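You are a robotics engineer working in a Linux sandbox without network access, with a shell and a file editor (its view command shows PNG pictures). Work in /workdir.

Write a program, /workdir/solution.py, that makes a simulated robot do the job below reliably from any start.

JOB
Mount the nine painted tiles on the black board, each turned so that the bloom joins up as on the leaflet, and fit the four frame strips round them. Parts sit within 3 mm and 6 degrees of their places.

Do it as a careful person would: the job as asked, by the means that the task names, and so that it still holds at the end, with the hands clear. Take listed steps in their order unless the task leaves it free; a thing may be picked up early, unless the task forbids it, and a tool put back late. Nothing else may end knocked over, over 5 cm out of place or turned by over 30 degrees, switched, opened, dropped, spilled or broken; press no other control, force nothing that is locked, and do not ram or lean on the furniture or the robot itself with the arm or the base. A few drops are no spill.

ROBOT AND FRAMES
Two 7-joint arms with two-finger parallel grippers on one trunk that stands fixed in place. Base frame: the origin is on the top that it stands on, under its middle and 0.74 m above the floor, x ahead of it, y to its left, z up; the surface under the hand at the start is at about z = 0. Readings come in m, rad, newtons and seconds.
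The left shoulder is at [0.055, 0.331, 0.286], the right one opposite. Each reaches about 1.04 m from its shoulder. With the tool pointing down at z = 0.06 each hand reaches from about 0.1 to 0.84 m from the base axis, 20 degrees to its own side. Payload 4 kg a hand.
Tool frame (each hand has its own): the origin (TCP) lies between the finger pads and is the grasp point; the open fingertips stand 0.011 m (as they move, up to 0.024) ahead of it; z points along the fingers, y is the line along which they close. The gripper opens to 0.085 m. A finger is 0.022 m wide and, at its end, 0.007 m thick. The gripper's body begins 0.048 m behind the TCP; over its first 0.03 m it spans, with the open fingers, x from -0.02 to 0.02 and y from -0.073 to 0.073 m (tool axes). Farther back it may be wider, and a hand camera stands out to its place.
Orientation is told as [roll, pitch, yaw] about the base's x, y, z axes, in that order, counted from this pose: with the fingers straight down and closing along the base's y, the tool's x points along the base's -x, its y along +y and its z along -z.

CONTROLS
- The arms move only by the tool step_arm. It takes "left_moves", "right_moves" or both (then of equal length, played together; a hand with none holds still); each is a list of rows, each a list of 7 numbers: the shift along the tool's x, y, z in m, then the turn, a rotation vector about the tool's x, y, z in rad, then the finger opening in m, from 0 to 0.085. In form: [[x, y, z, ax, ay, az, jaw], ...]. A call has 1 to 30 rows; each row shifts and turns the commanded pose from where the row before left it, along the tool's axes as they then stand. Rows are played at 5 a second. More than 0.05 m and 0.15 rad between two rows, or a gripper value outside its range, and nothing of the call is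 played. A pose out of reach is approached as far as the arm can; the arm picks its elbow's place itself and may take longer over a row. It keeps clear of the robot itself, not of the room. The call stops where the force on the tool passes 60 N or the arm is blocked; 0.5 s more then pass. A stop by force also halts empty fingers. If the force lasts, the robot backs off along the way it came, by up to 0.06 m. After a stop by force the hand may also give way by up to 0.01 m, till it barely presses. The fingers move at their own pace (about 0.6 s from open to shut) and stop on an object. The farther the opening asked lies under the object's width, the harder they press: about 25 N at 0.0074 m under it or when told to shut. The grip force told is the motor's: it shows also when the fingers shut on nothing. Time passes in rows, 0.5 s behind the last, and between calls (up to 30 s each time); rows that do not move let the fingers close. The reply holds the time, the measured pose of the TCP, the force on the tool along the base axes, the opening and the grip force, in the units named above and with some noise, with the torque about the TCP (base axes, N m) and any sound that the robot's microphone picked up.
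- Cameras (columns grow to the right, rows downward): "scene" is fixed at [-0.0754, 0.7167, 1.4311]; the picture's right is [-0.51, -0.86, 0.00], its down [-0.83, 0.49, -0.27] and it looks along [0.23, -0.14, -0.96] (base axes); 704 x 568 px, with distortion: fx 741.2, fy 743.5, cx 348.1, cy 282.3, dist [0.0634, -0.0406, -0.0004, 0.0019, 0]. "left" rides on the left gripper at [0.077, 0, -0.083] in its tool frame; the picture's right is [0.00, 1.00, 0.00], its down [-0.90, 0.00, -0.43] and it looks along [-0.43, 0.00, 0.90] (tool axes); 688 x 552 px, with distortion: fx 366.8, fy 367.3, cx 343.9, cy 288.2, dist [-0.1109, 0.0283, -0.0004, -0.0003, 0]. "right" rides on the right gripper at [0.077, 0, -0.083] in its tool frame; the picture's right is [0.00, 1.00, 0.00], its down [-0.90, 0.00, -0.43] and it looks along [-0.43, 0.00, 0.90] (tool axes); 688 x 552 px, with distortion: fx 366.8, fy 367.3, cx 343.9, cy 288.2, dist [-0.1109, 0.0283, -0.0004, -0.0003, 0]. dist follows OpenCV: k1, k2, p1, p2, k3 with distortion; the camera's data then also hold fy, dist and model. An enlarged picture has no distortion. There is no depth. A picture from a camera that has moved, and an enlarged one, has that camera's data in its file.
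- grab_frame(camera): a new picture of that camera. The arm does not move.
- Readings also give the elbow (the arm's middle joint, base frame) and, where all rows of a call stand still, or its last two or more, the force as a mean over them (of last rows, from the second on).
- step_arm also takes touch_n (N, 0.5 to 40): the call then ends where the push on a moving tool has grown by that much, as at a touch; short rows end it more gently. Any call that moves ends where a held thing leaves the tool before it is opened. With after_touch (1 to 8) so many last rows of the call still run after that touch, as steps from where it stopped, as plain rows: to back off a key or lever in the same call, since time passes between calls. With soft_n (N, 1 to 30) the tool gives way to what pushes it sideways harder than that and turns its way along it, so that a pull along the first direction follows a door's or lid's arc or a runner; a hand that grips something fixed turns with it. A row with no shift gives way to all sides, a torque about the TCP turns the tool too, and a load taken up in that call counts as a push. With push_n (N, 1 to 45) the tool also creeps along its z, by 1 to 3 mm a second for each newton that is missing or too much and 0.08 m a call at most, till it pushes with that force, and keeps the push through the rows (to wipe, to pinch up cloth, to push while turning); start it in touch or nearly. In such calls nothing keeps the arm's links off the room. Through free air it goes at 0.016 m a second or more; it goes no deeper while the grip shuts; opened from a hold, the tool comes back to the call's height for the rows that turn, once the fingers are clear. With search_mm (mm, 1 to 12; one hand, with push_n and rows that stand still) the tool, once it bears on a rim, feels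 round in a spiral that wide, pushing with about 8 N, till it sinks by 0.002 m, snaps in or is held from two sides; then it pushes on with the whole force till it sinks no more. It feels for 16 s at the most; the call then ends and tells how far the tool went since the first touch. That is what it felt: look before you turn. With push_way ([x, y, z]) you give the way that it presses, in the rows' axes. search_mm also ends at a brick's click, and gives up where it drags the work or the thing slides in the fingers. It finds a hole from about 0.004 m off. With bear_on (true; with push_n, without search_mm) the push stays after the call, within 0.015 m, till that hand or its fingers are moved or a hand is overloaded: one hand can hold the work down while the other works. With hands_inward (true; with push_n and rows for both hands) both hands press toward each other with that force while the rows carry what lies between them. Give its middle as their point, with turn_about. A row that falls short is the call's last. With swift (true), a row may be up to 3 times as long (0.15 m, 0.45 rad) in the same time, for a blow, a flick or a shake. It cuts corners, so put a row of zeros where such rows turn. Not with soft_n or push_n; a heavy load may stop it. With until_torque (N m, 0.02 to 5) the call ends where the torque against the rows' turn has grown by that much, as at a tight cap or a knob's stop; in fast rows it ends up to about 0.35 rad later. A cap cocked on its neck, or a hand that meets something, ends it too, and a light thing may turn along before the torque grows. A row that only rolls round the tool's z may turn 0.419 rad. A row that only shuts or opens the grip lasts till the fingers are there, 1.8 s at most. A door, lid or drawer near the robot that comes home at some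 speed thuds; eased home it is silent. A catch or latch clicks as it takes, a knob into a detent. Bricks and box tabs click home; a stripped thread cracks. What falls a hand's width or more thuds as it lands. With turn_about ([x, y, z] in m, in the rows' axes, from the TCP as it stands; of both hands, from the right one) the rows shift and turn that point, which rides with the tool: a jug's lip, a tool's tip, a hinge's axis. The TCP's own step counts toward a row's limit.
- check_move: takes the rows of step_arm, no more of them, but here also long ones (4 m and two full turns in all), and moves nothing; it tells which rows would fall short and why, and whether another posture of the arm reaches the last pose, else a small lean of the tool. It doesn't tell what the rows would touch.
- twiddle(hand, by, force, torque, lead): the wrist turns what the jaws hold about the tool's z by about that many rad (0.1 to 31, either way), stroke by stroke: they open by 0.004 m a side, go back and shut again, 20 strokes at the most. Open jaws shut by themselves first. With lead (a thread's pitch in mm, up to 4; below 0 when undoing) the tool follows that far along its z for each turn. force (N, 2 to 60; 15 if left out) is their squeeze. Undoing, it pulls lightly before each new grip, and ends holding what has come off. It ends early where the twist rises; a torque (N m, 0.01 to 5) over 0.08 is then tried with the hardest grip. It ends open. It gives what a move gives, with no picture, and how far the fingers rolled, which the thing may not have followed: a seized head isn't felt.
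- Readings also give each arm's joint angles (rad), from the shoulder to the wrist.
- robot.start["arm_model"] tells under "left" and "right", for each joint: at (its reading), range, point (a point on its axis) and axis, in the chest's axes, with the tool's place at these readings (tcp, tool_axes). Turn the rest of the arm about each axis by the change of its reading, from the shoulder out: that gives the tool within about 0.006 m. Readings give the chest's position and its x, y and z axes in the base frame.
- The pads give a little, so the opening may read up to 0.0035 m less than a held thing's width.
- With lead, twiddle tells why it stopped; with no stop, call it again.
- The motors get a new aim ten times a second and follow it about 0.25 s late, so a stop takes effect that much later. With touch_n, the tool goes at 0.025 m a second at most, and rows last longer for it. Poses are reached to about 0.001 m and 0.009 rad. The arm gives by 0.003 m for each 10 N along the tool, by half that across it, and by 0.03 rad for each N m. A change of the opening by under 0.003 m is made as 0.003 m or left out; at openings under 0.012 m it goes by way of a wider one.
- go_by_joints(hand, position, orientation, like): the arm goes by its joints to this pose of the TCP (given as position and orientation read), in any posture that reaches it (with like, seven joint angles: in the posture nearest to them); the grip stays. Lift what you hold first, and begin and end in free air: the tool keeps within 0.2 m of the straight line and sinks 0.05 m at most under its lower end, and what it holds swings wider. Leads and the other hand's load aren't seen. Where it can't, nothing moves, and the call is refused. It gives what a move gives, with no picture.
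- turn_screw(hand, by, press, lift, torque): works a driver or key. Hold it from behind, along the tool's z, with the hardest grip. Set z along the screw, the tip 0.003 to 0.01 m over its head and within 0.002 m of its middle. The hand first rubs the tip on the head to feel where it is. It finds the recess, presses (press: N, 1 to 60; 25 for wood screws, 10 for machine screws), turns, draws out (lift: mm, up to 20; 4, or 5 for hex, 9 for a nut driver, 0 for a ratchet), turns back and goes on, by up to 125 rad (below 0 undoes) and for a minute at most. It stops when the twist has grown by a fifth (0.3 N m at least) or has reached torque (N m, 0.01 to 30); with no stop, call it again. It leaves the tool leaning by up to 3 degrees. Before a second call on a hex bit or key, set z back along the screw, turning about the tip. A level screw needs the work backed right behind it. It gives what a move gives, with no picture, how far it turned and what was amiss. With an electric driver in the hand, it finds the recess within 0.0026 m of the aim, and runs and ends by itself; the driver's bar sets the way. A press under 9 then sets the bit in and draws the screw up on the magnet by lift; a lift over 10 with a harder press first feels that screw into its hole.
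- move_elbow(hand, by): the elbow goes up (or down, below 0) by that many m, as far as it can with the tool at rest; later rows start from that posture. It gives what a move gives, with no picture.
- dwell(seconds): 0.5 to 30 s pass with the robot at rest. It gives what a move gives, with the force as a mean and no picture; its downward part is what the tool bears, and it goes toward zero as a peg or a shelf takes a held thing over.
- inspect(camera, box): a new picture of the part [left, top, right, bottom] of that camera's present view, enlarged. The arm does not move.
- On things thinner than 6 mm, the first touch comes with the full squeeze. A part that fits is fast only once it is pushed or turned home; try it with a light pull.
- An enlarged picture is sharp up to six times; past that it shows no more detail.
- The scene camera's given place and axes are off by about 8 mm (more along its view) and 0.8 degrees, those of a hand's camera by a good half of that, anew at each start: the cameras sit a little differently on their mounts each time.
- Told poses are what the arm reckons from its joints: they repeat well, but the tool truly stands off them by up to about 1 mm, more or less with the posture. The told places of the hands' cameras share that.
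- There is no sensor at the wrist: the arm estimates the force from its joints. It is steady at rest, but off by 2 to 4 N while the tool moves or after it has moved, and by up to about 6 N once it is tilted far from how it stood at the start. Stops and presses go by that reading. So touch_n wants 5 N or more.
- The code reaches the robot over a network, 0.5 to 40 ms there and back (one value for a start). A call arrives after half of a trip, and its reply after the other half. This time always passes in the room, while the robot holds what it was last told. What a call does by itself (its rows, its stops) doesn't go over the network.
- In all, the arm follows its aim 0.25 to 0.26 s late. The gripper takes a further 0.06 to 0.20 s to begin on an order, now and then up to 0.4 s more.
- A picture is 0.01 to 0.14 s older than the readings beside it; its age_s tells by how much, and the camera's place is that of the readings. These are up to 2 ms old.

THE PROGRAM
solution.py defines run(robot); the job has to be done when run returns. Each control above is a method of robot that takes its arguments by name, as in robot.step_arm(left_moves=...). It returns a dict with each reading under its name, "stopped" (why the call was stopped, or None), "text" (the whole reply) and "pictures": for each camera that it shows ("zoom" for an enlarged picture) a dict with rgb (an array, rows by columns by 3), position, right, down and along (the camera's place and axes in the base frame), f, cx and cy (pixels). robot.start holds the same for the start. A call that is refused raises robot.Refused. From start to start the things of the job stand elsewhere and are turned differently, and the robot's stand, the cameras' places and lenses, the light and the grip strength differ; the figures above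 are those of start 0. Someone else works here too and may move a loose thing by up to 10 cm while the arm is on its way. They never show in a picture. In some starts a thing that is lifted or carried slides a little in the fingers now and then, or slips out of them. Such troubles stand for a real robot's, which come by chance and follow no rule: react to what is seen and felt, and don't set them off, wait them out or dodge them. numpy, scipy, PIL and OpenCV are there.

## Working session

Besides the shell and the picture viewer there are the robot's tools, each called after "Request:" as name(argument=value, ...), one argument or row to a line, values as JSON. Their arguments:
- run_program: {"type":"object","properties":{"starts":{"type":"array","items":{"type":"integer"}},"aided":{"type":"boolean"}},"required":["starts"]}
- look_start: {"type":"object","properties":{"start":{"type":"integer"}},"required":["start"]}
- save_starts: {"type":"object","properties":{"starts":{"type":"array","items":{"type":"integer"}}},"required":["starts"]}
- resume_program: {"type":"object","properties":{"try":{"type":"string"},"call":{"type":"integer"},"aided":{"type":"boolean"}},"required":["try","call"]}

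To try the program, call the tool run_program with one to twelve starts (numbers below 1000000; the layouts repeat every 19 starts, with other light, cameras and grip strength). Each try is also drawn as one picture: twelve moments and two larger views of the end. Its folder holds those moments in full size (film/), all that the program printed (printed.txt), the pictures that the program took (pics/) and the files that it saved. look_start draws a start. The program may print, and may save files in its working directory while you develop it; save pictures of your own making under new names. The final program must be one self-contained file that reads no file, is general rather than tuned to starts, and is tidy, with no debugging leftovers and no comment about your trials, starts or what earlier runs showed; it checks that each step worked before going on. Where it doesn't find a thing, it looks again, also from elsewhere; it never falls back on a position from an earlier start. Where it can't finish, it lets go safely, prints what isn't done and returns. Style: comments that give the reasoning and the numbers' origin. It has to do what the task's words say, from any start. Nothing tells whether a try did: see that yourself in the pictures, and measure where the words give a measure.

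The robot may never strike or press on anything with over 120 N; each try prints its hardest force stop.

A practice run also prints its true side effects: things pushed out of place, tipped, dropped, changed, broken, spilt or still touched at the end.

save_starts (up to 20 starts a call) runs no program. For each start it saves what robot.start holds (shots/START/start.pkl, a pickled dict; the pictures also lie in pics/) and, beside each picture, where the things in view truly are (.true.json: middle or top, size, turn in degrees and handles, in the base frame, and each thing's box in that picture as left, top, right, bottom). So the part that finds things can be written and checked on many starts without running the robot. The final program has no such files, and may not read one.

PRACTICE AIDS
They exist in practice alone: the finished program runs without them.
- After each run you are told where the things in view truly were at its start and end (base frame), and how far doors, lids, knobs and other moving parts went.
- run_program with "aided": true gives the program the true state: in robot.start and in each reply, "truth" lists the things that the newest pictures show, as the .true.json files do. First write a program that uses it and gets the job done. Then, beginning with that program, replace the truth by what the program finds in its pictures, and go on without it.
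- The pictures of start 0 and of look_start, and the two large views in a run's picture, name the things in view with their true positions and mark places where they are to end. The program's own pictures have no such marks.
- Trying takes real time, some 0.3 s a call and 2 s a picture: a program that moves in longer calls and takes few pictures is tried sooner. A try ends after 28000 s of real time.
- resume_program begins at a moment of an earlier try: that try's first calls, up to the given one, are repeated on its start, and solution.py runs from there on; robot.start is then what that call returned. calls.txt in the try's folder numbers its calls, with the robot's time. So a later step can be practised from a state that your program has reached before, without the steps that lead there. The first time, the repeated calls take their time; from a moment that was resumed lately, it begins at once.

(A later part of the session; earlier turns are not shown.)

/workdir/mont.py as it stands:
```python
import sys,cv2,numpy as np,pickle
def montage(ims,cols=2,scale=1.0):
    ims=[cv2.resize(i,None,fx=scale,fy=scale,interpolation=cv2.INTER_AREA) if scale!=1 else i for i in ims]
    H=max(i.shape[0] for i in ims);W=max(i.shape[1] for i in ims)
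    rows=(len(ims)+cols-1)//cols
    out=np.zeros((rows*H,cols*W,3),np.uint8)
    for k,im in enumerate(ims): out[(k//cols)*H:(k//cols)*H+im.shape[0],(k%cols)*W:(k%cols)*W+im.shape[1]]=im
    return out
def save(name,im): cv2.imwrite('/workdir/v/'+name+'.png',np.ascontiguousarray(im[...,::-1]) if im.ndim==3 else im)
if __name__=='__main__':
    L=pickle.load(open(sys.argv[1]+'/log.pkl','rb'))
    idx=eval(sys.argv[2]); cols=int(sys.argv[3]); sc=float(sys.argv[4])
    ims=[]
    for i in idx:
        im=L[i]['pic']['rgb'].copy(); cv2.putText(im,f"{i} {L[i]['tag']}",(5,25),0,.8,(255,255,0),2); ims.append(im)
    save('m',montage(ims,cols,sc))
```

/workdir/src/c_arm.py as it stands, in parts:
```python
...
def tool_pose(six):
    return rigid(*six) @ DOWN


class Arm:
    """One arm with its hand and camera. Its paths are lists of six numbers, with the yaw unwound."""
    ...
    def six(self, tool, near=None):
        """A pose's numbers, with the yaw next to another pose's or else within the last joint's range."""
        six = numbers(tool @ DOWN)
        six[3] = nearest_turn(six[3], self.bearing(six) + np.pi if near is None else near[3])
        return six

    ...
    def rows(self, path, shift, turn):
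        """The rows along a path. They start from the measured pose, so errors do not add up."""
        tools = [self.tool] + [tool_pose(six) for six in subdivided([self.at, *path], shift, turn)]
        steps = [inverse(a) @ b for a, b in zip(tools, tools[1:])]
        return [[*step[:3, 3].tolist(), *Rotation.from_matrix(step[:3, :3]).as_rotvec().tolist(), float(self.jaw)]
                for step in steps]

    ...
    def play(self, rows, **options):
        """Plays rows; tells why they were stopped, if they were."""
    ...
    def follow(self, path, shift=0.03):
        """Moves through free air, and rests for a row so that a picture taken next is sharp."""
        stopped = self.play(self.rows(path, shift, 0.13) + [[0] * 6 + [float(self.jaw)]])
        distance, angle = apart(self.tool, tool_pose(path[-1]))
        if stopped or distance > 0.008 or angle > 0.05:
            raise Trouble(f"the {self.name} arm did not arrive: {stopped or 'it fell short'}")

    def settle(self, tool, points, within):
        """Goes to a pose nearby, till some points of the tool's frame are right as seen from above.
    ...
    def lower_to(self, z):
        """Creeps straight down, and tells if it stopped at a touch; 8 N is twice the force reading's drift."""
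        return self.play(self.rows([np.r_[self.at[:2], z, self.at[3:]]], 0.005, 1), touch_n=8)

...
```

```bash
cd /workdir && cat src/f_job.py src/z_dev.py
```

```text
# ---------------------------------------------------------------- the job

class Job:
    def __init__(self, robot):
        self.robot = robot
        self.arms = [Arm(robot, "right"), Arm(robot, "left")]
        self.world = World(self.arms)
        self.busy = None  # the arm that is out over the table

    def go(self, arm, tool):
        """Takes an empty hand to a pose if there is a way; above the leaflet's top while that is not found."""
        obstacles, level = self.world.obstacles(), 0.33 if self.world.panel is None else 0.12
        if not arm.reaches(tool) or obstacles.room(tool, OPEN) < 0.01:
            return False
        path = find_way(arm, obstacles, arm.at, tool, OPEN, level)
        if not path or not arm.can_follow(path):
            return False
        arm.jaw = OPEN
        arm.follow(path, 0.04)
        return True

    def park(self, arm):
        return self.go(arm, arm.outpost(55, 0.44, 0.33, 0))

    def turn_to(self, arm):
        """Only one arm at a time is out over the table."""
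        if self.busy not in (None, arm) and not self.park(self.busy):
            raise Trouble(f"the {self.busy.name} arm found no way aside")
        self.busy = arm

    def sweep(self, turn):
        """Pictures of the whole table, from above the leaflet's top; `turn` varies the bearings."""
        views = []
        for arm, bearings in zip(self.arms, ((40, -5, -45), (85, 40, -5, -50))):
            self.turn_to(arm)
            for bearing in bearings:
                for radius, pitch in ((0.37, 0.35), (0.44, -0.1)):
                    if self.go(arm, arm.outpost(bearing + turn, radius, 0.33, pitch)):
                        views.append(arm.look())
        return views

    def survey(self):
        """Finds the leaflet, the board and the clock face; returns the pictures."""
        world, views = self.world, []
        for arm in self.arms:
            self.park(arm)
        for turn in (0, 20, -15):
            views += self.sweep(turn)
            panels = [(view, panel) for view in views if (panel := find_panel(view)) is not None]
            if panels:
                world.panel = min(panels, key=lambda entry: apart(entry[0].pose, entry[1])[0])[1]
                if world.find_board(views):
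                    world.disc = max(map(find_disc, views), key=lambda entry: entry[0])[1]
                    return views
        raise Trouble("the leaflet or the board was not found")

    def calibrate(self, arm):
        """Finds the camera's true place on the hand from pictures of the board taken all round."""
        world, views = self.world, []
        self.turn_to(arm)
        middle = apply(world.board, (0, 0, BOARD_TOP))
        bearing = np.arctan2(*(middle[:2] - arm.base)[::-1])
        for turn in np.linspace(0.4, 2 * np.pi - 0.4, 6):
            if any(self.go(arm, arm.viewpoint(middle, 0.3, bearing + arm.side * turn, pitch))
                   for pitch in (0.3, 0, 0.55, -0.25)):
                views.append(arm.look())
        if len(views) < 3:
            return
        board = world.board

        def locate(view, x):
            return inverse(view.told @ rigid(*x[:6])) @ board @ rigid(*x[6:])

        spread = [0.005] * 3 + [0.01] * 3 + [0.01, 0.01, 0.001, 0.03, 0, 0]
        x, seen, fits = fit_outlines(views, BOARD_OUTLINES, locate, spread, (0.012, *WIDE))
        if fits.sum() > 0.6 * seen.sum():
            arm.correction, arm.calibrated = rigid(*x[:6]), True
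            world.set_board(board @ rigid(*x[6:]))

    def read_leaflet(self):
        """Cuts the nine paintings out of an enlarged picture of the view FROM ABOVE."""
        world = self.world
        for turn, pitch, arm in itertools.product((0, 0.5, -0.5, 0.9, -0.9), (-0.35, -0.1), self.arms[::-1]):
            tool = arm.viewpoint(world.panel[:3, 3], 0.3, numbers(world.panel)[3] + QUARTER + turn, pitch)
            if not (arm.calibrated and arm.reaches(tool)):
                continue
            self.turn_to(arm)
            panel = find_panel(view := arm.look()) if self.go(arm, tool) else None
            if panel is None:
                continue
            pixels = view.project(apply(panel, 1.2 * PANEL_CORNERS)) - view.centre + (arm.lens["cx"], arm.lens["cy"])
            box = [int(value) for value in (*pixels.min(0), *pixels.max(0))]
            zoom = View(self.robot.inspect(camera=arm.name, box=box)["pictures"]["zoom"], arm)
            panel, seen, fits = fit_pose(zoom, [("no blue", [PANEL_CORNERS])], panel, (0.005,) * 3 + (0.05,) * 3, NARROW)
            if fits[0] > 0.8 * seen[0]:
                world.panel = panel
                world.learn(Bloom(zoom, panel))
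                return
        raise Trouble("the leaflet could not be read")

    def ready_arms(self):
        return sorted((arm for arm in self.arms if arm.calibrated), key=lambda arm: arm is not self.busy)

    def look_at(self, point, distance):
        """Pictures of a point from one side after another, each taken when it is asked for."""
        for arm in self.ready_arms():
            for yaw in arm.at[3] + np.array([0, 1.5, -1.5, 3.0]):
                tools = [arm.viewpoint(point, distance, yaw, pitch) for pitch in (0.2, 0.5, -0.1, 0.75)]
                if any(map(arm.reaches, tools)):
                    self.turn_to(arm)
                    if any(self.go(arm, tool) for tool in tools):
                        yield arm.look()

    def hunt(self, part):
        """Looks for a part round where it was last known."""
        near = np.r_[part.pose[:2, 3], 0.01]
        part.pose = part.place = None
        for view in self.look_at(near, 0.3):
            self.world.find_parts([view], [part])
            if part.pose is not None:
                return

    def check_board(self):
        """Makes sure of the board's pose, and of each part that counts as mounted."""
        world = self.world
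        unsure = [part for part in world.parts if part.place is not None]
        for view in self.look_at(apply(world.board, (0, 0, BOARD_TOP)), 0.32):
            if not (world.measure_board(view) or world.find_board([view]) and world.measure_board(view, WIDE)):
                continue
            unsure = [part for part in unsure if not (world.track(view, part) and world.check_seat(part))]
            if not unsure:
                return
        for part in unsure:
            self.hunt(part)

    def pick(self, move):
        """Takes a part up; False if the look before the grasp calls for another plan."""
        world, arm, part = self.world, move.arm, move.part
        arm.jaw = move.opening
        arm.follow(move.approach, 0.04)
        view, expected = arm.look(), part.pose
        if not world.track(view, part):
            self.hunt(part)
            return False
        for other in world.others(part):
            if other.place is None and apart(other.pose, part.pose)[0] < 0.12:
                world.track(view, other)
        tool, (distance, angle) = part.pose @ move.grasp, apart(part.pose, expected)
        if distance > 0.008 or angle > 0.1 or world.obstacles(part).room(tool, move.opening) < 0.002:
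            return False
        arm.settle(raised(tool, 0.025), corners(*finger_boxes(move.opening)[0]), 0.0012)
        if arm.lower_to(tool[2, 3]):
            raise Trouble(f"a finger touched something beside {part.name}")
        move.origin, move.grasp = part.pose, centred(inverse(part.pose) @ arm.tool)
        arm.set_jaw(part.width - 0.012)  # far enough under the width for the full squeeze
        if not arm.holds(part.width):
            raise Trouble(f"the jaws did not close on {part.name}")
        shift = arm.tool[:3, 3] - expected[:3, 3]
        arm.follow([np.r_[pose[:3, 3] + shift, arm.at[3:]] for pose in move.lift], 0.01)
        return True

    def in_hand(self, move):
        """Takes a picture and measures how the part sits in the fingers now; returns the picture."""
        part, view = move.part, move.arm.look()
        if not move.arm.holds(part.width):
            raise Trouble(f"{part.name} has left the fingers")
        # Between the pads a part can only slide, and turn about the line along which they close.
        across = abs(move.grasp[1, 1]) > 0.5
        spread = (0.01, 0.001, 0.01, 0.01, 0.2, 0.01) if across else (0.001, 0.01, 0.01, 0.01, 0.01, 0.2)
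        part.pose = view.tool @ inverse(move.grasp)
        quality, pose = part.measure(view, part.pose, spread)
        distance, angle = apart(pose, part.pose)
        # A painting gives a held tile only to 1 mm and 2 degrees: less is no sign that it has slid.
        if quality and (not part.is_tile or distance > 0.002 or angle > 0.06):
            part.pose, move.grasp = pose, inverse(pose) @ view.tool
        return view

    def carry(self, move, to):
        arm = move.arm
        path = carry_way(arm, self.world.obstacles(move.part), move.part, move.grasp, arm.at, to)
        if not path:
            raise Trouble(f"there is no clear way for {move.part.name}")
        arm.follow(path)

    def seat(self, move):
        """Lowers a part onto its peg or dowels, as far as the fingers may go."""
        world, arm, part = self.world, move.arm, move.part
        guide, within = (PEG_TOP - BOARD_TOP, 0.0008) if part.is_tile else (DOWEL_TOP - BOARD_TOP, 0.00035)
        sockets = square(PEG, -TILE[2] / 2) if part.is_tile else [(x, 0, -STRIP[2] / 2) for x in (-DOWEL_ALONG, DOWEL_ALONG)]
        for _ in range(4):
            self.carry(move, hover(part, world.board @ part.places[move.place]))
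            if not world.measure_board(self.in_hand(move)):
                raise Trouble("the board is not where it was")
            move.goal = world.board @ part.places[move.place]
            seated = move.goal @ move.grasp
            early = early_release(world.obstacles(part), part, seated)
            if early is None:
                raise Trouble(f"the fingers have no room to mount {part.name}")
            arm.follow([arm.six(raised(seated, z), arm.at) for z in (CARRY - BOARD_TOP, guide + 0.006)], 0.012)
            arm.settle(raised(seated, guide + 0.003), apply(inverse(move.grasp), sockets), within)
            arm.lower_to(seated[2, 3] + (early or -0.002))
            self.in_hand(move)
            if apply(part.pose, part.body)[:, 2].max() < BOARD_TOP + part.size[2] + early + 0.003:
                return
            arm.rise(guide)
        raise Trouble(f"{part.name} would not go down into its place")

    def set_down(self, move):
        """Lowers a part onto a free spot."""
        self.carry(move, raised(move.goal, CARRY))
        self.in_hand(move)
        tool = move.goal @ move.grasp
        move.arm.settle(raised(tool, 0.025), apply(inverse(move.grasp), move.part.body), 0.002)
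        move.arm.lower_to(tool[2, 3] - 0.002)

    def let_go(self, move):
        move.arm.set_jaw(move.part.width + RELEASE)
        move.arm.rise(LOOK)
        move.arm.set_jaw(OPEN)

    def carry_out(self, move):
        world, part = self.world, move.part
        if not self.pick(move):
            return
        self.in_hand(move)
        if move.place is None:
            self.set_down(move)
        else:
            self.seat(move)
        self.let_go(move)
        view, part.pose = move.arm.look(), move.goal
        if move.place is not None:
            world.measure_board(view)
        if world.track(view, part):
            world.check_seat(part)
        else:
            self.hunt(part)

    def recover(self, move):
        """Gets the hand empty and clear after some trouble, and looks at what has become of things."""
        arm, part = move.arm, move.part
        if move.origin is not None:
            part.pose = arm.tool @ inverse(move.grasp)
        if arm.holds(part.width):
            try:
                arm.rise(max(0, CARRY - apply(part.pose, part.body)[:, 2].min()))
                move.goal = move.origin
                self.set_down(move)
            except Trouble:
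                if arm.holds(part.width):
                    arm.lower_to(arm.at[2] - 0.15)
            part.pose = arm.tool @ inverse(move.grasp)
            self.let_go(move)
        elif arm.at[2] < 0.12:
            arm.rise(0.12 - arm.at[2])
        self.hunt(part)
        self.check_board()

    def next_move(self):
        """Tiles go before strips, as on the leaflet; a detour over the table is the last choice."""
        loose = [part for part in self.world.parts if part.place is None]
        loose = [part for part in loose if part.is_tile == loose[0].is_tile and part.pose is not None]
        for onto_board, part in itertools.product((True, False), loose):
            move = plan(self.world, part, self.ready_arms(), onto_board, self.turn_to)
            if move:
                return move
        return None

    def work(self):
        world = self.world
        views = self.survey()
        for arm in self.arms[::-1]:
            self.calibrate(arm)
        self.read_leaflet()
        world.find_parts([view for view in views if view.arm.calibrated], world.parts)
        known = np.concatenate([apply(part.pose, part.body) for part in world.others()] + [apply(world.board, SLAB)])
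        hull = cv2.convexHull(np.float32(known[:, :2]))
        world.table = [spot for spot in lattice(known.min(0)[:2], known.max(0)[:2], 0.025)
                       if cv2.pointPolygonTest(hull, spot.tolist(), True) > 0.03]
        turns = [20, -15, 10]
        for _ in range(30):
            if all(part.place is not None for part in world.parts):
                self.check_board()
                if all(part.place is not None for part in world.parts):
                    return
            move = self.next_move()
            if move:
                try:
                    self.carry_out(move)
                except Trouble:
                    self.recover(move)
            elif turns:
                views = [view for view in self.sweep(turns.pop(0)) if view.arm.calibrated]
                world.find_parts(views, [part for part in world.parts if part.place is None])
            else:
                return


def run(robot):
    job = Job(robot)
    try:
        job.work()
    except Trouble as trouble:
        print("Stopped:", trouble)
    for arm in job.arms:
        job.park(arm)
    for part in job.world.parts:
        if part.place is None:
            print("Not done:", part.name, "is not mounted.")


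# ---- dev logging
import pickle, time, traceback
LOG, EV, T0 = open("dev.txt", "w"), [], time.time()
def log(*a):
    print(f"[{S['n']} p{S.get('p')} {time.time()-T0:.0f}s]", *a, file=LOG, flush=True)
S = dict(n=0, truth={}, job=None)
def f6(p):
    if p is None: return None
    v = numbers(p); return "(%.1f %.1f %.1f | %.1f %.1f %.1f)" % (*v[:3] * 1e3, *np.degrees(v[3:]))
COL = "green yellow orange teal white red blue purple pink".split()
def pn(part): 
    k = S['job'].world.parts.index(part); return COL[k] if k < 9 else f"strip{k-8}"
def tr(name, pose):
    c = [t for t in S.get('last') or [] if name.rstrip('1234') in t['name']]
    if not c or pose is None: return ''
    t = min(c, key=lambda t: np.linalg.norm(np.array(t['centre']) - pose[:3, 3]))
    return "true(%d %d %d | %d t%d)" % (*np.round(np.array(t['centre']) * 1e3), t['yaw'], t['tilt'])
class Spy:
    def __init__(s, r): s.r = r; s.start = r.start; s.Refused = r.Refused
    def __getattr__(s, k):
        def call(**kw):
            t = time.time()
            try: out = getattr(s.r, k)(**kw)
            except s.r.Refused as e: log('REFUSED', k, e); raise
            finally: S['t_' + k] = S.get('t_' + k, 0) + time.time() - t
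            S['n'] += 1
            if out.get('pictures'): S['p'] = S.get('p', 0) + 1; S['last'] = out.get('truth')
            if k == 'check_move' and 'fall short' in out['text']: log('  check:', out['text'][:130].replace('\n', ' '))
            if out.get('stopped') and 'as much as' not in out['stopped']: log('  stopped:', out['stopped'][:75], [out.get(h + '_contact_force') for h in ('left', 'right') if h + '_moves' in kw])
            if k != 'check_move' and any(w in out['text'] for w in ('thud', 'sound', 'click')): log('  sound:', [l for l in out['text'].split('\n') if any(w in l for w in ('thud', 'sound', 'click'))])
            return out
        return call
def wrap(owner, name, after):
    f = owner[name] if isinstance(owner, dict) else getattr(owner, name)
    def g(*a, **k):
        try: r = f(*a, **k)
        except Trouble as e:
            if not hasattr(e, 'told'): e.told = 1; log('TROUBLE in', name, e)
            raise
        after(r, *a, **k); return r
    owner.__setitem__(name, g) if isinstance(owner, dict) else setattr(owner, name, g)
def snap(tag, **k):
    w = S['job'].world
    EV.append(dict(tag=tag, n=S['n'], p=S['p'], board=w.board, disc=w.disc, panel=w.panel, poses=[(p.pose, p.place) for p in w.parts], truth=S.get('last'), **k))
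def _look(view, arm):
    view.n = S['n']; snap('look', arm=arm.name, opening=arm.opening, correction=arm.correction, calibrated=arm.calibrated, mount=arm.mount, at=arm.at, joints=arm.joints)
wrap(Arm, 'look', _look)
wrap(Arm, 'lower_to', lambda r, arm, z: log('  lower %.1f' % ((arm.at[2] - z) * 1e3), 'touch' if r else ''))
def _st(r, arm, tool, pts, w):
    e = np.linalg.norm((apply(arm.tool, pts) - apply(tool, pts))[:, :2], axis=1).max()
    if w < .0005 or e > w: log('  settle %.2f' % (e * 1e3))
wrap(Arm, 'settle', _st)
wrap(Job, 'survey', lambda r, j: log('survey', len(r), 'board', f6(j.world.board), 'panel', f6(j.world.panel), 'disc', f6(j.world.disc)))
wrap(Job, 'calibrate', lambda r, j, arm: log('calib', arm.name, arm.calibrated, f6(arm.correction), 'board', f6(j.world.board), tr('board', j.world.board), S.get('fit')))
wrap(Job, 'read_leaflet', lambda r, j: (log('leaflet', f6(j.world.panel), S.get('fit')), snap('bloom', paintings=j.world.bloom.paintings)))
wrap(globals(), 'fit_outlines', lambda r, *a, **k: S.__setitem__('fit', f"{r[2].tolist()}/{r[1].tolist()}"))
wrap(globals(), 'fit_painting', lambda r, *a, **k: S.__setitem__('fit', f"m{r[1]:.2f}"))
wrap(World, 'find_parts', lambda r, w, views, wanted: [log('found', pn(p), f6(p.pose), tr(pn(p), p.pose)) for p in wanted])
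wrap(World, 'track', lambda r, w, view, p: log('  track', pn(p), r, f6(p.pose), tr(pn(p), p.pose), S.get('fit')))
wrap(World, 'measure_board', lambda r, w, *a, **k: log('  board', r, f6(w.board), tr('board', w.board), S.get('fit')))
wrap(World, 'check_seat', lambda r, w, p: log('  SEAT', pn(p), r, [f6(inverse(w.board @ q) @ p.pose) for q in p.places if apart(w.board @ q, p.pose)[0] < .03]))
wrap(Job, 'in_hand', lambda r, j, m: log('  inhand', f6(m.part.pose), tr(pn(m.part), m.part.pose), 'g', f6(m.grasp @ DOWN), S.get('fit')))
wrap(globals(), 'plan', lambda m, w, part, arms, onto, _: log('PLAN', pn(part), onto, m and f'{m.arm.name} {f6(m.grasp @ DOWN)} {m.opening:.3f} {m.place} {f6(m.goal)} lift {np.round((m.lift[1] - part.pose)[:2, 3], 3)}'))
wrap(Job, 'carry_out', lambda r, *a: None)
_init, _run = Job.__init__, run
def _i(s, robot): _init(s, robot); S['job'] = s
Job.__init__ = _i
def run(robot):
    try: _run(Spy(robot))
    except Exception: log(traceback.format_exc()); print(traceback.format_exc()[-600:])
    log('END', {k: round(v) for k, v in S.items() if k.startswith('t_')})
    pickle.dump(EV, open('ev.pkl', 'wb'))
```

View /workdir/start0/pics/000_scene.png

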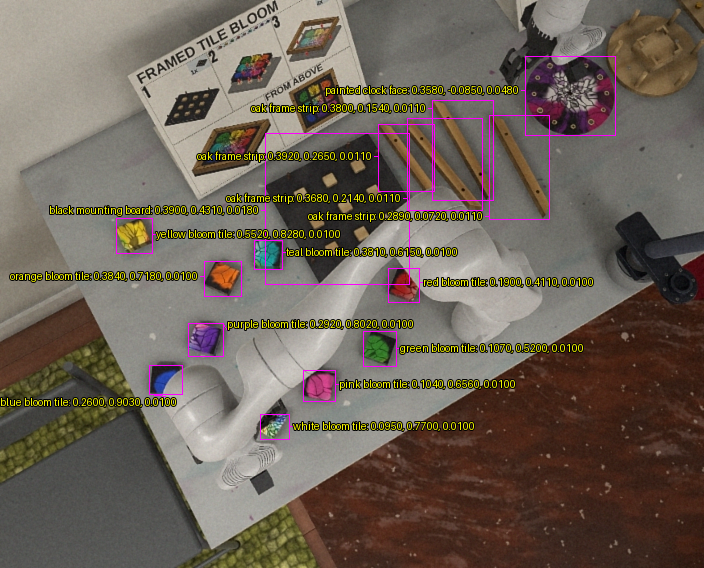

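```bash
cd /workdir && ls runs runs/011_start7 && cat ev.py sub.py sm.sh && grep -n "strip" runs/011_start7/dev.txt | head -5 && wc runs/011_start7/dev.txt
```

```text
runs:
002_start7
003_start7
004_start7
005_start7
006_start0
006_start1
007_start104
007_start126
007_start146
007_start167
007_start22
007_start43
007_start63
007_start84
008_start7
009_start7
010_start7
011_start7

runs/011_start7:
calls.txt
dev.txt
ev.pkl
film
film.png
pics
printed.txt
solution.py
import pickle,glob,time,json,sys,os
for f in ('a_head','b_vision','c_arm','d_world','e_plan','f_job'): exec(compile(open(f'/workdir/src/{f}.py').read(),f,'exec'))
from mont import montage,save
def f6(p):
    if p is None: return None
    v = numbers(p); return "(%.1f %.1f %.1f | %.1f %.1f %.1f)" % (*v[:3] * 1e3, *np.degrees(v[3:]))
def pic(run,n):
    f=[f for f in sorted(glob.glob(f'{run}/pics/*.png'),key=lambda f:int(os.path.basename(f).split('_')[0])) if '/000_' not in f][n-1]
    d=json.load(open(f[:-4]+'.json')); d['rgb']=cv2.imread(f)[...,::-1].copy(); return d
class FA: pass
class Run:
    def __init__(s,key):
        s.dir=glob.glob(f'/workdir/runs/{key}*')[0]; s.ev=pickle.load(open(s.dir+'/ev.pkl','rb'))
        s.looks={e.get('p',k+1):e for k,e in enumerate(s.ev) if e['tag']=='look'}
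        s.paintings=next((e['paintings'] for e in s.ev if e['tag']=='bloom'),None)
    def arm(s,n,final=True):
        e=s.looks[n]; a=FA(); l=[x for x in s.looks.values() if x['arm']==e['arm']][-1] if final else e
        a.correction,a.calibrated,a.mount,a.opening,a.name=l['correction'],l['calibrated'],e['mount'],e['opening'],e['arm']
        a.lens=json.load(open(glob.glob(f"{s.dir}/pics/000_{e['arm']}.json")[0])); return a
    def view(s,n,arm=None): return View(pic(s.dir,n),arm or s.arm(n))
def draw(view,solids,im=None,col=(255,0,255),k=1):
    if im is None: im=cv2.resize(view.rgb,None,fx=k,fy=k,interpolation=cv2.INTER_CUBIC)
    for so in solids:
        p=(view.project(so)+.5)*k-.5; h=cv2.convexHull(np.float32(p)); cv2.polylines(im,[np.int32(h*16)],True,col,1,cv2.LINE_AA,4)
    return im
def sub(p,*pairs):
    p='/workdir/src/'+p+'.py'; s=open(p).read()
    for a,b in pairs:
        if isinstance(a,tuple): a=s[s.index(a[0]):s.index(a[1],s.index(a[0]))] if a[1] else s[s.index(a[0]):]
        assert s.count(a)==1,(p,a[:60],s.count(a))
        s=s.replace(a,b)
    open(p,'w').write(s)
#!/bin/bash
# short summary of runs
for d in "$@"; do echo "== $d"; grep -E "TROUBLE|REFUSED|stopped|sound|None|False|Trace|Error|END" $d/dev.txt | cut -c1-170 | head -${N:-25}; echo "plans $(grep -c PLAN $d/dev.txt) checks-failed $(grep -c check: $d/dev.txt)"; done
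14:[95 p28 111s] found strip1 (226.1 -418.8 11.0 | -178.3 -0.0 0.0) true(225 -418 11 | -179 t0)
15:[95 p28 111s] found strip2 (358.2 -338.5 11.0 | -0.8 -0.0 0.0) true(358 -339 11 | -1 t0)
16:[95 p28 111s] found strip3 (327.7 -290.4 11.0 | 0.2 -0.0 0.0) true(328 -290 11 | 0 t0)
17:[95 p28 111s] found strip4 (359.4 -236.0 11.0 | 0.3 -0.0 0.0) true(358 -235 11 | 0 t0)
348:[750 p183 728s] PLAN strip1 True right (-6.1 0.0 25.1 | 180.0 14.3 0.0) 0.036 2 (249.4 -88.2 23.8 | 96.2 -0.0 0.0) lift [0. 0.]
  718 13306 68617 runs/011_start7/dev.txt
```

```bash
cd /workdir && sed -n 348,440p runs/011_start7/dev.txt | cut -c1-175
```

```text
[750 p183 728s] PLAN strip1 True right (-6.1 0.0 25.1 | 180.0 14.3 0.0) 0.036 2 (249.4 -88.2 23.8 | 96.2 -0.0 0.0) lift [0. 0.]
[753 p184 732s]   track strip1 True (226.4 -418.4 11.0 | -178.3 -0.0 0.0) true(225 -418 11 | -179 t0) [112, 32]/[139, 32]
[755 p184 733s]   lower -0.5 
[758 p185 736s]   inhand (226.7 -417.7 58.3 | -178.1 -0.3 -0.3) true(226 -417 58 | -178 t0) g (-6.4 0.1 24.7 | 179.9 13.9 0.0) [57, 32]/[57, 32]
[761 p186 743s]   inhand (280.3 -84.7 67.7 | 95.9 0.0 0.1) true(279 -84 68 | 96 t1) g (-6.4 0.1 24.7 | 179.9 13.9 0.0) [37, 32]/[57, 32]
[761 p186 743s]   board True (362.9 -75.2 -0.2 | -83.5 -0.0 0.0) true(361 -75 18 | -84 t0) [97, 52]/[106, 90]
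[763 p186 744s]   settle 0.33
[764 p186 745s]   lower 16.6 touch
[765 p187 745s]   inhand (252.2 -86.9 46.0 | 96.7 -0.2 -0.5) true(251 -86 46 | 96 t0) g (-6.2 0.4 24.4 | 179.6 14.0 -0.1) [56, 23]/[58, 32]
[768 p188 747s]   inhand (281.0 -83.8 68.5 | 96.7 0.2 -0.0) true(280 -83 68 | 96 t1) g (-6.2 0.4 24.4 | 179.6 14.0 -0.1) [35, 32]/[56, 32]
[768 p188 748s]   board True (362.7 -75.4 -0.2 | -83.5 -0.0 0.0) true(361 -75 18 | -84 t0) [97, 58]/[108, 92]
[784 p188 755s]   settle 0.73
[785 p188 756s]   lower 0.4 
[786 p189 757s]   inhand (251.0 -88.2 29.4 | 96.8 0.2 -0.3) true(249 -88 29 | 96 t1) g (-6.3 0.5 24.6 | 179.6 14.2 -0.2) [59, 16]/[59, 32]
[790 p190 760s]   board True (362.8 -75.1 -0.2 | -83.5 -0.0 0.0) true(361 -75 18 | -84 t0) [68, 56]/[71, 63]
[790 p190 760s]   track strip1 True (251.8 -88.5 24.0 | 96.4 -0.0 0.0) true(250 -88 24 | 96 t0) [111, 15]/[130, 32]
[790 p190 760s]   SEAT strip1 True ['(-0.7 -1.1 0.2 | -0.1 -0.0 0.0)']
[791 p190 761s] PLAN strip2 True right (0.0 0.0 24.5 | 180.0 -0.0 0.0) 0.036 0 (475.1 -62.3 23.8 | -83.5 -0.0 0.0) lift [0. 0.]
[793 p191 763s]   track strip2 True (358.8 -339.3 11.0 | -0.7 -0.0 0.0) true(358 -339 11 | -1 t0) [111, 32]/[136, 32]
[793 p191 763s]   track strip3 True (328.3 -290.6 11.0 | 0.1 -0.0 0.0) true(328 -290 11 | 0 t0) [62, 16]/[93, 16]
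[793 p191 763s]   track strip4 True (358.1 -235.6 11.0 | 0.3 -0.0 0.0) true(358 -235 11 | 0 t0) [84, 16]/[108, 16]
[795 p191 764s]   lower -0.4 
[798 p192 767s]   inhand (358.9 -339.7 58.1 | -0.2 -0.3 -0.2) true(358 -339 58 | -1 t0) g (2.5 0.0 24.0 | 179.6 -0.2 0.0) [64, 31]/[64, 32]
[800 p193 769s]   inhand (446.2 -67.0 70.0 | -83.3 -0.9 0.2) true(445 -66 69 | -84 t0) g (2.8 0.2 22.7 | 179.6 -1.2 0.1) [42, 30]/[62, 32]
[800 p193 770s]   board True (363.4 -76.7 -0.2 | -83.5 -0.0 0.0) true(361 -75 18 | -84 t0) [43, 18]/[45, 42]
[816 p193 779s]   settle 0.70
[817 p193 779s]   lower 17.5 touch
[818 p194 780s]   inhand (477.8 -65.2 47.1 | -83.8 -0.8 0.0) true(477 -64 46 | -84 t0) g (2.8 0.3 23.1 | 179.7 -1.5 0.1) [63, 30]/[63, 32]
[821 p195 782s]   inhand (447.6 -68.2 68.4 | -83.2 -0.3 -0.3) true(446 -67 67 | -84 t1) g (2.9 0.2 22.7 | 179.7 -1.8 0.1) [45, 29]/[63, 32]
[821 p195 782s]   board True (363.4 -76.7 -0.2 | -83.6 -0.0 0.0) true(361 -75 18 | -84 t0) [45, 24]/[46, 41]
[823 p195 783s]   settle 0.34
[824 p195 785s]   lower -0.1 
[825 p196 785s]   inhand (475.8 -64.9 29.3 | -83.6 0.4 -0.4) true(474 -64 29 | -84 t2) g (2.9 0.3 22.9 | 179.7 -1.6 0.1) [62, 26]/[63, 32]
[829 p197 788s]   board True (363.0 -77.2 -0.2 | -83.6 -0.0 0.0) true(361 -75 18 | -84 t0) [31, 33]/[32, 38]
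[829 p197 788s]   track strip2 True (475.1 -64.5 24.0 | -83.4 -0.0 0.0) true(474 -64 24 | -84 t0) [104, 32]/[135, 32]
[829 p197 788s]   SEAT strip2 True ['(-0.1 -0.2 0.2 | 0.1 -0.0 0.0)']
[830 p197 789s] PLAN strip3 True right (0.0 0.0 24.5 | 180.0 -0.0 0.0) 0.036 1 (350.4 35.1 23.8 | 6.4 -0.0 0.0) lift [0. 0.]
[832 p198 791s]   track strip3 True (328.7 -290.5 11.0 | 0.2 -0.0 0.0) true(328 -290 11 | 0 t0) [109, 29]/[135, 32]
[832 p198 791s]   track strip4 True (358.7 -235.3 11.0 | 0.3 -0.0 0.0) true(358 -235 11 | 0 t0) [83, 16]/[83, 16]
[834 p198 792s]   lower 0.7 
[837 p199 794s]   inhand (328.4 -290.2 57.8 | 0.2 -0.3 -0.1) true(327 -290 58 | 0 t0) g (2.4 0.1 24.9 | 179.8 0.1 -0.0) [67, 31]/[67, 32]
[839 p200 797s]   inhand (355.8 5.1 69.4 | 6.4 -0.8 -0.0) true(354 6 69 | 6 t0) g (2.6 0.1 23.9 | 179.8 -0.7 -0.1) [50, 31]/[65, 32]
[839 p200 797s]   board True (363.4 -76.1 -0.2 | -83.6 -0.0 0.0) true(361 -75 18 | -84 t0) [42, 23]/[42, 24]
[855 p200 804s]   settle 0.93
[856 p200 805s]   lower -0.0 
[857 p201 806s]   inhand (351.7 36.1 28.3 | 6.2 0.4 0.1) true(350 37 28 | 6 t1) g (2.5 0.3 24.4 | 179.8 -0.3 -0.1) [62, 20]/[65, 32]
[861 p202 809s]   board True (363.4 -76.1 -0.2 | -83.6 -0.0 0.0) true(361 -75 18 | -84 t0) [5, 4]/[7, 4]
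[861 p202 809s]   track strip3 True (351.6 35.9 24.0 | 6.4 -0.0 0.0) true(350 37 24 | 6 t0) [103, 23]/[110, 32]
[861 p202 809s]   SEAT strip3 True ['(0.8 -0.4 0.2 | -0.1 -0.0 0.0)']
[862 p202 810s] PLAN strip4 True right (0.0 0.0 24.5 | 0.0 -0.0 0.0) 0.036 3 (376.1 -188.4 23.8 | -173.6 -0.0 0.0) lift [0. 0.]
[864 p203 813s]   track strip4 True (359.2 -235.8 11.0 | 0.3 -0.0 0.0) true(358 -235 11 | 0 t0) [111, 30]/[135, 32]
[866 p203 814s]   lower 0.2 
[869 p204 816s]   inhand (359.0 -235.9 58.1 | 0.4 0.2 -0.1) true(358 -235 58 | 0 t0) g (0.3 -0.0 25.0 | -0.1 -0.2 0.1) [71, 30]/[71, 32]
[871 p205 820s]   inhand (374.9 -158.2 68.8 | -173.4 0.6 -0.4) true(373 -158 68 | -174 t0) g (-0.0 -0.2 24.1 | -0.2 -0.8 0.2) [41, 30]/[68, 32]
[871 p205 820s]   board True (362.1 -76.1 -0.2 | -83.5 -0.0 0.0) true(361 -75 18 | -84 t0) [36, 18]/[36, 19]
[874 p205 822s]   settle 0.27
[875 p205 822s]   lower 18.0 touch
[876 p206 823s]   inhand (377.5 -188.1 46.4 | -173.2 0.6 0.1) true(376 -188 46 | -174 t0) g (-0.1 -0.0 24.5 | -0.3 -0.9 0.2) [53, 27]/[68, 32]
[879 p207 825s]   inhand (373.7 -158.6 67.5 | -173.2 0.1 0.1) true(372 -158 67 | -174 t1) g (-0.1 -0.0 24.5 | -0.3 -0.9 0.2) [40, 30]/[68, 32]
[879 p207 825s]   board True (361.9 -76.5 -0.2 | -83.4 -0.0 0.0) true(361 -75 18 | -84 t0) [35, 20]/[35, 20]
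[895 p207 832s]   settle 0.93
[896 p207 833s]   lower 18.6 touch
[897 p208 834s]   inhand (377.3 -188.3 46.5 | -173.1 0.6 -0.0) true(376 -188 46 | -174 t0) g (-0.1 -0.0 24.4 | -0.4 -1.1 0.3) [54, 25]/[69, 32]
[900 p209 836s]   inhand (373.3 -158.4 68.6 | -173.1 0.4 -0.2) true(372 -158 68 | -174 t1) g (-0.3 -0.2 24.0 | -0.3 -1.4 0.4) [45, 29]/[69, 32]
[900 p209 837s]   board True (362.0 -76.1 -0.2 | -83.4 -0.0 0.0) true(361 -75 18 | -84 t0) [35, 19]/[35, 20]
[916 p209 845s]   settle 0.91
[917 p209 845s]   lower 18.1 touch
[918 p210 846s]   inhand (378.1 -187.5 46.7 | -173.5 0.6 0.0) true(377 -187 46 | -174 t0) g (-0.3 -0.0 24.2 | -0.4 -1.7 0.4) [55, 24]/[69, 32]
[921 p211 848s]   inhand (373.2 -158.7 68.5 | -173.5 0.4 0.0) true(372 -158 68 | -174 t0) g (-0.4 -0.2 24.0 | -0.3 -1.9 0.4) [42, 30]/[69, 32]
[921 p211 848s]   board True (362.0 -76.1 -0.2 | -83.5 -0.0 0.0) true(361 -75 18 | -84 t0) [35, 20]/[35, 20]
[934 p211 855s]   settle 0.27
[935 p211 855s]   lower 18.1 touch
[936 p212 856s]   inhand (377.3 -187.8 46.6 | -173.3 0.6 -0.1) true(376 -187 46 | -174 t0) g (-0.5 -0.1 24.2 | -0.4 -2.1 0.5) [56, 27]/[70, 32]
[937 p212 857s] TROUBLE in carry_out frame strip 4 would not go down into its place
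[940 p213 861s]   inhand (359.5 -235.5 57.7 | 0.0 -0.1 -0.1) true(359 -235 58 | 0 t1) g (-0.2 -0.2 24.7 | -0.3 -1.8 0.5) [70, 32]/[70, 32]
[942 p213 862s]   lower 2.1 touch
[948 p214 866s] found strip4 (360.1 -235.9 11.0 | 0.6 -0.0 0.0) true(358 -235 11 | 0 t0)
[951 p215 867s]   board True (363.5 -76.1 -0.2 | -83.6 -0.0 0.0) true(361 -75 18 | -84 t0) [52, 36]/[54, 40]
[951 p215 867s]   track green True (421.7 -3.0 23.0 | -83.6 -0.0 0.0) true(419 -3 23 | -84 t0) m0.97
[951 p215 867s]   SEAT green True ['(-0.2 -0.0 0.2 | -0.0 -0.0 0.0)']
[951 p215 868s]   track yellow True (428.9 -67.8 23.0 | -83.7 -0.0 0.0) true(426 -68 23 | -84 t0) m0.97
[951 p215 868s]   SEAT yellow True ['(-1.0 -0.1 0.2 | -0.1 -0.0 0.0)']
[951 p215 868s]   track orange True (437.7 -134.1 23.0 | -83.8 -0.0 0.0) true(435 -134 23 | -84 t0) m0.98
[951 p215 868s]   SEAT orange True ['(-0.1 1.3 0.2 | -0.2 -0.0 0.0)']
[951 p215 868s]   track teal True (357.2 -10.3 23.0 | -83.4 -0.0 0.0) true(355 -10 23 | -84 t0) m0.97
[951 p215 868s]   SEAT teal True ['(-0.1 1.1 0.2 | 0.2 -0.0 0.0)']
[951 p215 868s]   track white True (364.5 -75.9 23.0 | -83.2 -0.0 0.0) true(362 -76 23 | -84 t0) m0.93
[951 p215 868s]   SEAT white True ['(-0.1 1.0 0.2 | 0.4 -0.0 0.0)']
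[951 p215 868s]   track red True (371.5 -140.9 23.0 | -83.5 -0.0 0.0) true(369 -140 23 | -84 t0) m0.96
[951 p215 868s]   SEAT red True ['(-0.8 0.7 0.2 | 0.2 -0.0 0.0)']
[951 p215 868s]   track blue True (290.3 -17.5 23.0 | -84.1 -0.0 0.0) true(288 -17 23 | -84 t0) m0.97
[951 p215 868s]   SEAT blue True ['(-0.4 -0.3 0.2 | -0.5 -0.0 0.0)']
[951 p215 868s]   track purple True (298.8 -83.4 23.0 | -83.5 -0.0 0.0) true(297 -83 23 | -84 t0) m0.97
```

```bash
cd /workdir && sed -n 18,75p runs/011_start7/dev.txt | cut -c1-175
```

```text
[96 p28 118s] PLAN green True left (-5.1 0.0 20.5 | 180.0 14.3 0.0) 0.070 0 (422.5 -1.8 22.8 | -83.6 -0.0 0.0) lift [0. 0.]
[99 p29 122s]   track green True (281.6 365.0 10.0 | 132.8 -0.0 0.0) true(281 366 10 | 133 t0) m0.97
[99 p29 122s]   track blue False (376.2 401.0 10.0 | 108.4 -0.0 0.0) true(375 403 10 | 108 t0) m0.97
[101 p29 123s]   lower -0.0 
[102 p29 124s] TROUBLE in carry_out the jaws did not close on the tile for row 1, column 1
[106 p30 126s] found green (203.3 382.1 10.0 | 138.1 -0.0 0.0) true(202 384 10 | 138 t0)
[111 p31 131s]   board True (362.8 -74.6 -0.2 | -83.8 -0.0 0.0) true(362 -74 18 | -84 t0) [214, 179, 144]/[220, 198, 157]
[112 p31 134s] PLAN green True left (-10.0 0.0 19.9 | 180.0 28.6 0.0) 0.070 0 (421.3 -1.9 22.8 | -83.8 -0.0 0.0) lift [0. 0.]
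[116 p32 139s]   track green True (202.8 382.4 10.0 | 138.0 -0.0 0.0) true(202 384 10 | 138 t0) m0.97
[118 p32 141s]   lower 0.6 
[121 p33 143s]   inhand (202.0 381.6 57.9 | 138.0 1.3 0.1) true(202 383 57 | 138 t0) g (-11.5 -1.6 19.0 | -180.0 30.2 0.1) m0.97
[124 p34 150s]   inhand (419.8 -2.4 56.7 | -83.7 0.1 -0.1) true(420 -2 56 | -84 t1) g (-11.5 -1.6 19.0 | -180.0 30.2 0.1) m0.96
[124 p34 150s]   board True (361.9 -74.9 -0.2 | -83.9 -0.0 0.0) true(362 -74 18 | -84 t0) [140, 212, 97]/[154, 296, 121]
[127 p34 152s]   lower 10.7 touch
[128 p35 152s]   inhand (420.5 -2.7 31.3 | -84.1 -0.1 0.3) true(420 -3 30 | -84 t1) g (-11.5 -1.6 19.0 | -180.0 30.2 0.1) m0.96
[131 p36 154s]   inhand (420.1 -3.5 56.5 | -83.5 0.2 -0.0) true(420 -4 56 | -83 t1) g (-11.5 -1.6 19.0 | -180.0 30.2 0.1) m0.96
[131 p36 154s]   board True (362.0 -74.9 -0.2 | -83.9 -0.0 0.0) true(362 -74 18 | -84 t0) [137, 216, 100]/[153, 294, 121]
[135 p36 157s]   lower 10.2 touch
[136 p37 157s]   inhand (420.8 -2.0 30.3 | -83.6 0.2 -0.0) true(420 -2 29 | -83 t1) g (-11.5 -1.6 19.0 | -180.0 30.2 0.1) m0.97
[139 p38 160s]   inhand (420.1 -4.0 57.1 | -84.0 0.1 -0.0) true(419 -4 56 | -84 t1) g (-11.5 -1.6 19.0 | -180.0 30.2 0.1) m0.96
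[139 p38 160s]   board True (362.1 -75.2 -0.2 | -83.9 -0.0 0.0) true(362 -74 18 | -84 t0) [144, 212, 92]/[155, 293, 123]
[142 p38 162s]   lower 10.6 touch
[143 p39 162s]   inhand (419.7 -2.8 31.1 | -83.5 0.1 0.4) true(419 -3 30 | -83 t1) g (-11.5 -1.6 19.0 | -180.0 30.2 0.1) m0.97
[146 p40 164s]   inhand (420.6 -4.2 56.9 | -84.0 -0.1 0.1) true(420 -4 56 | -84 t1) g (-11.5 -1.6 19.0 | -180.0 30.2 0.1) m0.96
[146 p40 164s]   board True (361.7 -75.0 -0.2 | -83.9 -0.0 0.0) true(362 -74 18 | -84 t0) [138, 201, 98]/[152, 294, 125]
[149 p40 167s]   lower 10.1 touch
[150 p41 167s]   inhand (420.6 -2.4 31.0 | -84.0 0.0 0.1) true(420 -2 30 | -84 t1) g (-11.5 -1.6 19.0 | -180.0 30.2 0.1) m0.96
[151 p41 168s] TROUBLE in carry_out the tile for row 1, column 1 would not go down into its place
[155 p42 176s]   inhand (203.8 382.6 56.5 | 137.8 0.1 -0.3) true(203 384 55 | 138 t1) g (-11.5 -1.6 19.0 | -180.0 30.2 0.1) m0.97
[157 p42 177s]   lower 4.0 touch
[163 p43 180s] found green (203.6 382.9 10.0 | 138.3 -0.0 0.0) true(203 384 10 | 138 t0)
[168 p44 185s]   board True (362.6 -75.1 -0.2 | -83.8 -0.0 0.0) true(362 -74 18 | -84 t0) [216, 178, 145]/[221, 197, 156]
[169 p44 188s] PLAN green True left (-10.0 0.0 19.9 | 180.0 28.6 0.0) 0.070 0 (421.1 -2.4 22.8 | -83.8 -0.0 0.0) lift [0. 0.]
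[173 p45 193s]   track green True (203.3 382.8 10.0 | 138.2 -0.0 0.0) true(203 384 10 | 138 t0) m0.97
[176 p45 194s]   lower -0.6 
[179 p46 197s]   inhand (202.2 381.3 58.1 | 138.1 1.2 -0.1) true(202 383 57 | 138 t0) g (-11.1 -1.6 17.8 | -179.9 29.8 0.1) m0.97
[182 p47 204s]   inhand (420.6 -2.4 58.4 | -83.7 -0.2 -0.2) true(420 -2 57 | -84 t1) g (-11.1 -1.6 17.8 | -179.9 29.8 0.1) m0.96
[182 p47 204s]   board True (362.4 -75.3 -0.2 | -83.8 -0.0 0.0) true(362 -74 18 | -84 t0) [138, 223, 94]/[153, 295, 118]
[185 p47 206s]   lower 11.0 touch
[186 p48 206s]   inhand (421.0 -3.2 31.8 | -83.8 -0.1 -0.3) true(420 -3 30 | -84 t1) g (-11.1 -1.6 17.8 | -179.9 29.8 0.1) m0.96
[189 p49 209s]   inhand (420.6 -4.3 57.4 | -84.2 -0.1 -0.1) true(420 -4 56 | -84 t1) g (-11.1 -1.6 17.8 | -179.9 29.8 0.1) m0.96
[189 p49 209s]   board True (362.2 -75.3 -0.2 | -83.8 -0.0 0.0) true(362 -74 18 | -84 t0) [132, 224, 95]/[152, 295, 123]
[192 p49 210s]   lower 10.9 touch
[193 p50 211s]   inhand (420.5 -3.1 31.3 | -83.7 -0.1 -0.1) true(420 -3 30 | -84 t1) g (-11.1 -1.6 17.8 | -179.9 29.8 0.1) m0.96
[196 p51 213s]   inhand (419.7 -3.8 57.0 | -83.7 0.4 -0.0) true(419 -4 56 | -84 t1) g (-11.1 -1.6 17.8 | -179.9 29.8 0.1) m0.96
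[196 p51 213s]   board True (362.3 -75.4 -0.2 | -83.8 -0.0 0.0) true(362 -74 18 | -84 t0) [140, 227, 88]/[150, 296, 116]
[199 p51 215s]   lower 11.3 touch
[200 p52 216s]   inhand (420.7 -3.4 31.7 | -84.2 -0.1 -0.1) true(420 -3 30 | -84 t1) g (-11.1 -1.6 17.8 | -179.9 29.8 0.1) m0.96
[203 p53 218s]   inhand (420.8 -3.6 57.2 | -83.6 0.3 0.1) true(420 -3 56 | -84 t1) g (-11.1 -1.6 17.8 | -179.9 29.8 0.1) m0.96
[203 p53 218s]   board True (362.2 -75.3 -0.2 | -83.8 -0.0 0.0) true(362 -74 18 | -84 t0) [122, 221, 96]/[145, 298, 113]
[206 p53 220s]   lower 11.2 touch
[207 p54 220s]   inhand (420.3 -3.3 31.6 | -83.7 0.1 -0.1) true(420 -3 30 | -84 t1) g (-11.1 -1.6 17.8 | -179.9 29.8 0.1) m0.96
[208 p54 221s] TROUBLE in carry_out the tile for row 1, column 1 would not go down into its place
[212 p55 229s]   inhand (201.9 382.7 56.5 | 138.5 0.0 0.0) true(202 384 55 | 139 t1) g (-11.1 -1.6 17.8 | -179.9 29.8 0.1) m0.97
[214 p55 231s]   lower 4.3 touch
[220 p56 236s] found green (204.8 382.7 10.0 | 138.3 -0.0 0.0) true(204 384 10 | 138 t0)
[225 p57 241s]   board True (362.6 -75.1 -0.2 | -83.8 -0.0 0.0) true(362 -74 18 | -84 t0) [213, 184, 134]/[219, 196, 156]
[226 p57 244s] PLAN green True left (-10.0 0.0 19.9 | 180.0 28.6 0.0) 0.070 0 (421.1 -2.4 22.8 | -83.8 -0.0 0.0) lift [0. 0.]
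```

```bash
cd /workdir && cp solution.py /tmp/solution_dev_011.py && cat > exp1.py <<'EOF'
def run(robot):
    arm = Arm(robot, "right")
    rng = np.random.default_rng(0)
    def err(t):
        v = arm.six(arm.tool, t) - t
        return "%5.1f %5.1f %5.1f|%3d %3d %3d" % (*v[:3]*1e3, *np.round(v[3:]*1e3))
    out = open("dev.txt", "w")
    for trial, (x, y, dyaw, pitch) in enumerate([(0.37, -0.05, 0, 0), (0.45, 0.05, 1.5, 0), (0.3, -0.1, 0, 0.25)]):
        base = np.array([x, y, 0.15, arm.at[3] + dyaw, pitch, 0])
        up = lambda z, dx=0, dy=0: base + (dx, dy, z, 0, 0, 0)
        for mode in ("settle+touch", "settle+plain", "steps+touch", "steps+plain"):
            arm.follow([up(0.04, 0.03, 0.01)])
            if mode.startswith("settle"):
                arm.follow([up(0.034), up(0.006)], 0.012)
                arm.settle(tool_pose(up(0.003)), [(0.07, 0, 0.02), (-0.07, 0, 0.02)], 0.00035)
                line = [err(up(0.003))]
            else:
                line = []
                arm.follow([up(0.034), up(0.021)], 0.012)
                for z in (0.018, 0.015, 0.012, 0.009, 0.006, 0.003):
                    arm.follow([up(z)], 0.012)
                    line.append(err(up(z)))
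            for z in (-0.003, -0.015):
                if mode.endswith("touch"): arm.lower_to(up(z)[2])
                else: arm.play(arm.rows([np.r_[arm.at[:2], up(z)[2], arm.at[3:]]], 0.005, 1))
                line.append("> " + err(up(z)))
            print(trial, mode, file=out)
            print("   " + "  ;".join(line), file=out)
EOF
cat src/a_head.py src/b_vision.py src/c_arm.py exp1.py > solution.py
```

```text
(no output)
```

Request:
run_program(
  starts=[7],
)

```text
start 7: the program crashed; ended at 39 s after 31 calls; force stops 0; side effects: none; picture: runs/012_start7/film.png
truly, at the start (base frame, m): black mounting board middle [0.362, -0.074, 0.018], turned -84.0 degrees; blue bloom tile middle [0.375, 0.403, 0.01], turned 108.0 degrees; purple bloom tile middle [0.572, 0.36, 0.01], turned 144.0 degrees; pink bloom tile middle [0.348, 0.26, 0.01], turned -35.0 degrees; teal bloom tile middle [0.547, 0.231, 0.01], turned 6.0 degrees; white bloom tile middle [0.089, 0.232, 0.01], turned -145.0 degrees; red bloom tile middle [0.439, 0.13, 0.01], turned 167.0 degrees; green bloom tile middle [0.281, 0.366, 0.01], turned 133.0 degrees; yellow bloom tile middle [0.364, 0.124, 0.01], turned -89.0 degrees; orange bloom tile middle [0.158, 0.09, 0.01], turned 0.0 degrees; oak frame strip middle [0.358, -0.235, 0.011], turned 0.0 degrees; oak frame strip middle [0.328, -0.29, 0.011], turned 0.0 degrees; oak frame strip middle [0.358, -0.339, 0.011], turned -1.0 degrees; oak frame strip middle [0.225, -0.418, 0.011], turned -179.0 degrees; leaflet middle [0.663, -0.066, 0.133], turned -90.0 degrees; painted clock face middle [0.358, -0.585, 0.048], turned -90.0 degrees
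truly, at the end (base frame, m): black mounting board middle [0.362, -0.074, 0.018], turned -84.0 degrees; blue bloom tile middle [0.375, 0.403, 0.01], turned 108.0 degrees; purple bloom tile middle [0.572, 0.36, 0.01], turned 144.0 degrees; pink bloom tile middle [0.348, 0.26, 0.01], turned -35.0 degrees; teal bloom tile middle [0.547, 0.231, 0.01], turned 6.0 degrees; white bloom tile middle [0.089, 0.232, 0.01], turned -145.0 degrees; red bloom tile middle [0.439, 0.13, 0.01], turned 167.0 degrees; green bloom tile middle [0.281, 0.366, 0.01], turned 133.0 degrees; yellow bloom tile middle [0.364, 0.124, 0.01], turned -89.0 degrees; orange bloom tile middle [0.158, 0.09, 0.01], turned 0.0 degrees; oak frame strip middle [0.358, -0.235, 0.011], turned 0.0 degrees; oak frame strip middle [0.328, -0.29, 0.011], turned 0.0 degrees; oak frame strip middle [0.358, -0.339, 0.011], turned -1.0 degrees; oak frame strip middle [0.225, -0.418, 0.011], turned -179.0 degrees; leaflet middle [0.663, -0.066, 0.133], turned -90.0 degrees
Traceback (most recent call last):
  File "solution.py", line 690, in run
    arm.follow([up(0.04, 0.03, 0.01)])
    ~~~~~~~~~~^^^^^^^^^^^^^^^^^^^^^^^^
  File "solution.py", line 653, in follow
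    raise Trouble(f"the {self.name} arm did not arrive: {stopped or 'it fell short'}")
<run_path>.Trouble: the right arm did not arrive: it fell short
```

```bash
cd /workdir && cat runs/012*/dev.txt; tail -3 runs/012*/calls.txt | cut -c1-300
```

```text
0 settle+touch
    -0.2  -0.1   0.0|  1  -2   0  ;>   0.1  -0.2   0.2|  1  -2   0  ;>  -0.6   0.0   0.2|  1  -2  -2
0 settle+plain
     0.0   0.3   0.4|  1  -2  -2  ;>   0.2   0.4  -0.5| -1  -2  -2  ;>   0.0   0.5   0.3|  1  -2  -2
0 steps+touch
     0.5   0.5   0.2| -8  -3   9  ; -0.5   0.7  -0.3|  1  -2   0  ;  0.2  -0.3   0.0|  1   5   0  ;  0.1  -0.4   0.6|  1  -3  -2  ;  0.2  -0.4  -0.7|  1  -3   0  ; -0.5   0.8   0.6|  1   5   0  ;>  -0.1  -0.2  -0.5|  1   5   0  ;>  -0.7   0.6   0.3|  1   7   0
0 steps+plain
     0.5   0.0  -0.3|  1   0   0  ; -0.5   0.3   0.6|  1  -1   0  ;  0.6  -0.5   0.0|  1  -1   0  ; -0.7  -0.2   0.0|  1  -1   0  ;  0.4   0.8   0.0|  1  -1   0  ; -0.2  -0.6  -0.3|  1  -1   0  ;>   0.3  -0.4   0.7|  1   0   0  ;>   0.1  -0.8   0.0|  1  -1   0
29 34.1 s step_arm
30 35.3 s step_arm
31 38.9 s step_arm
```

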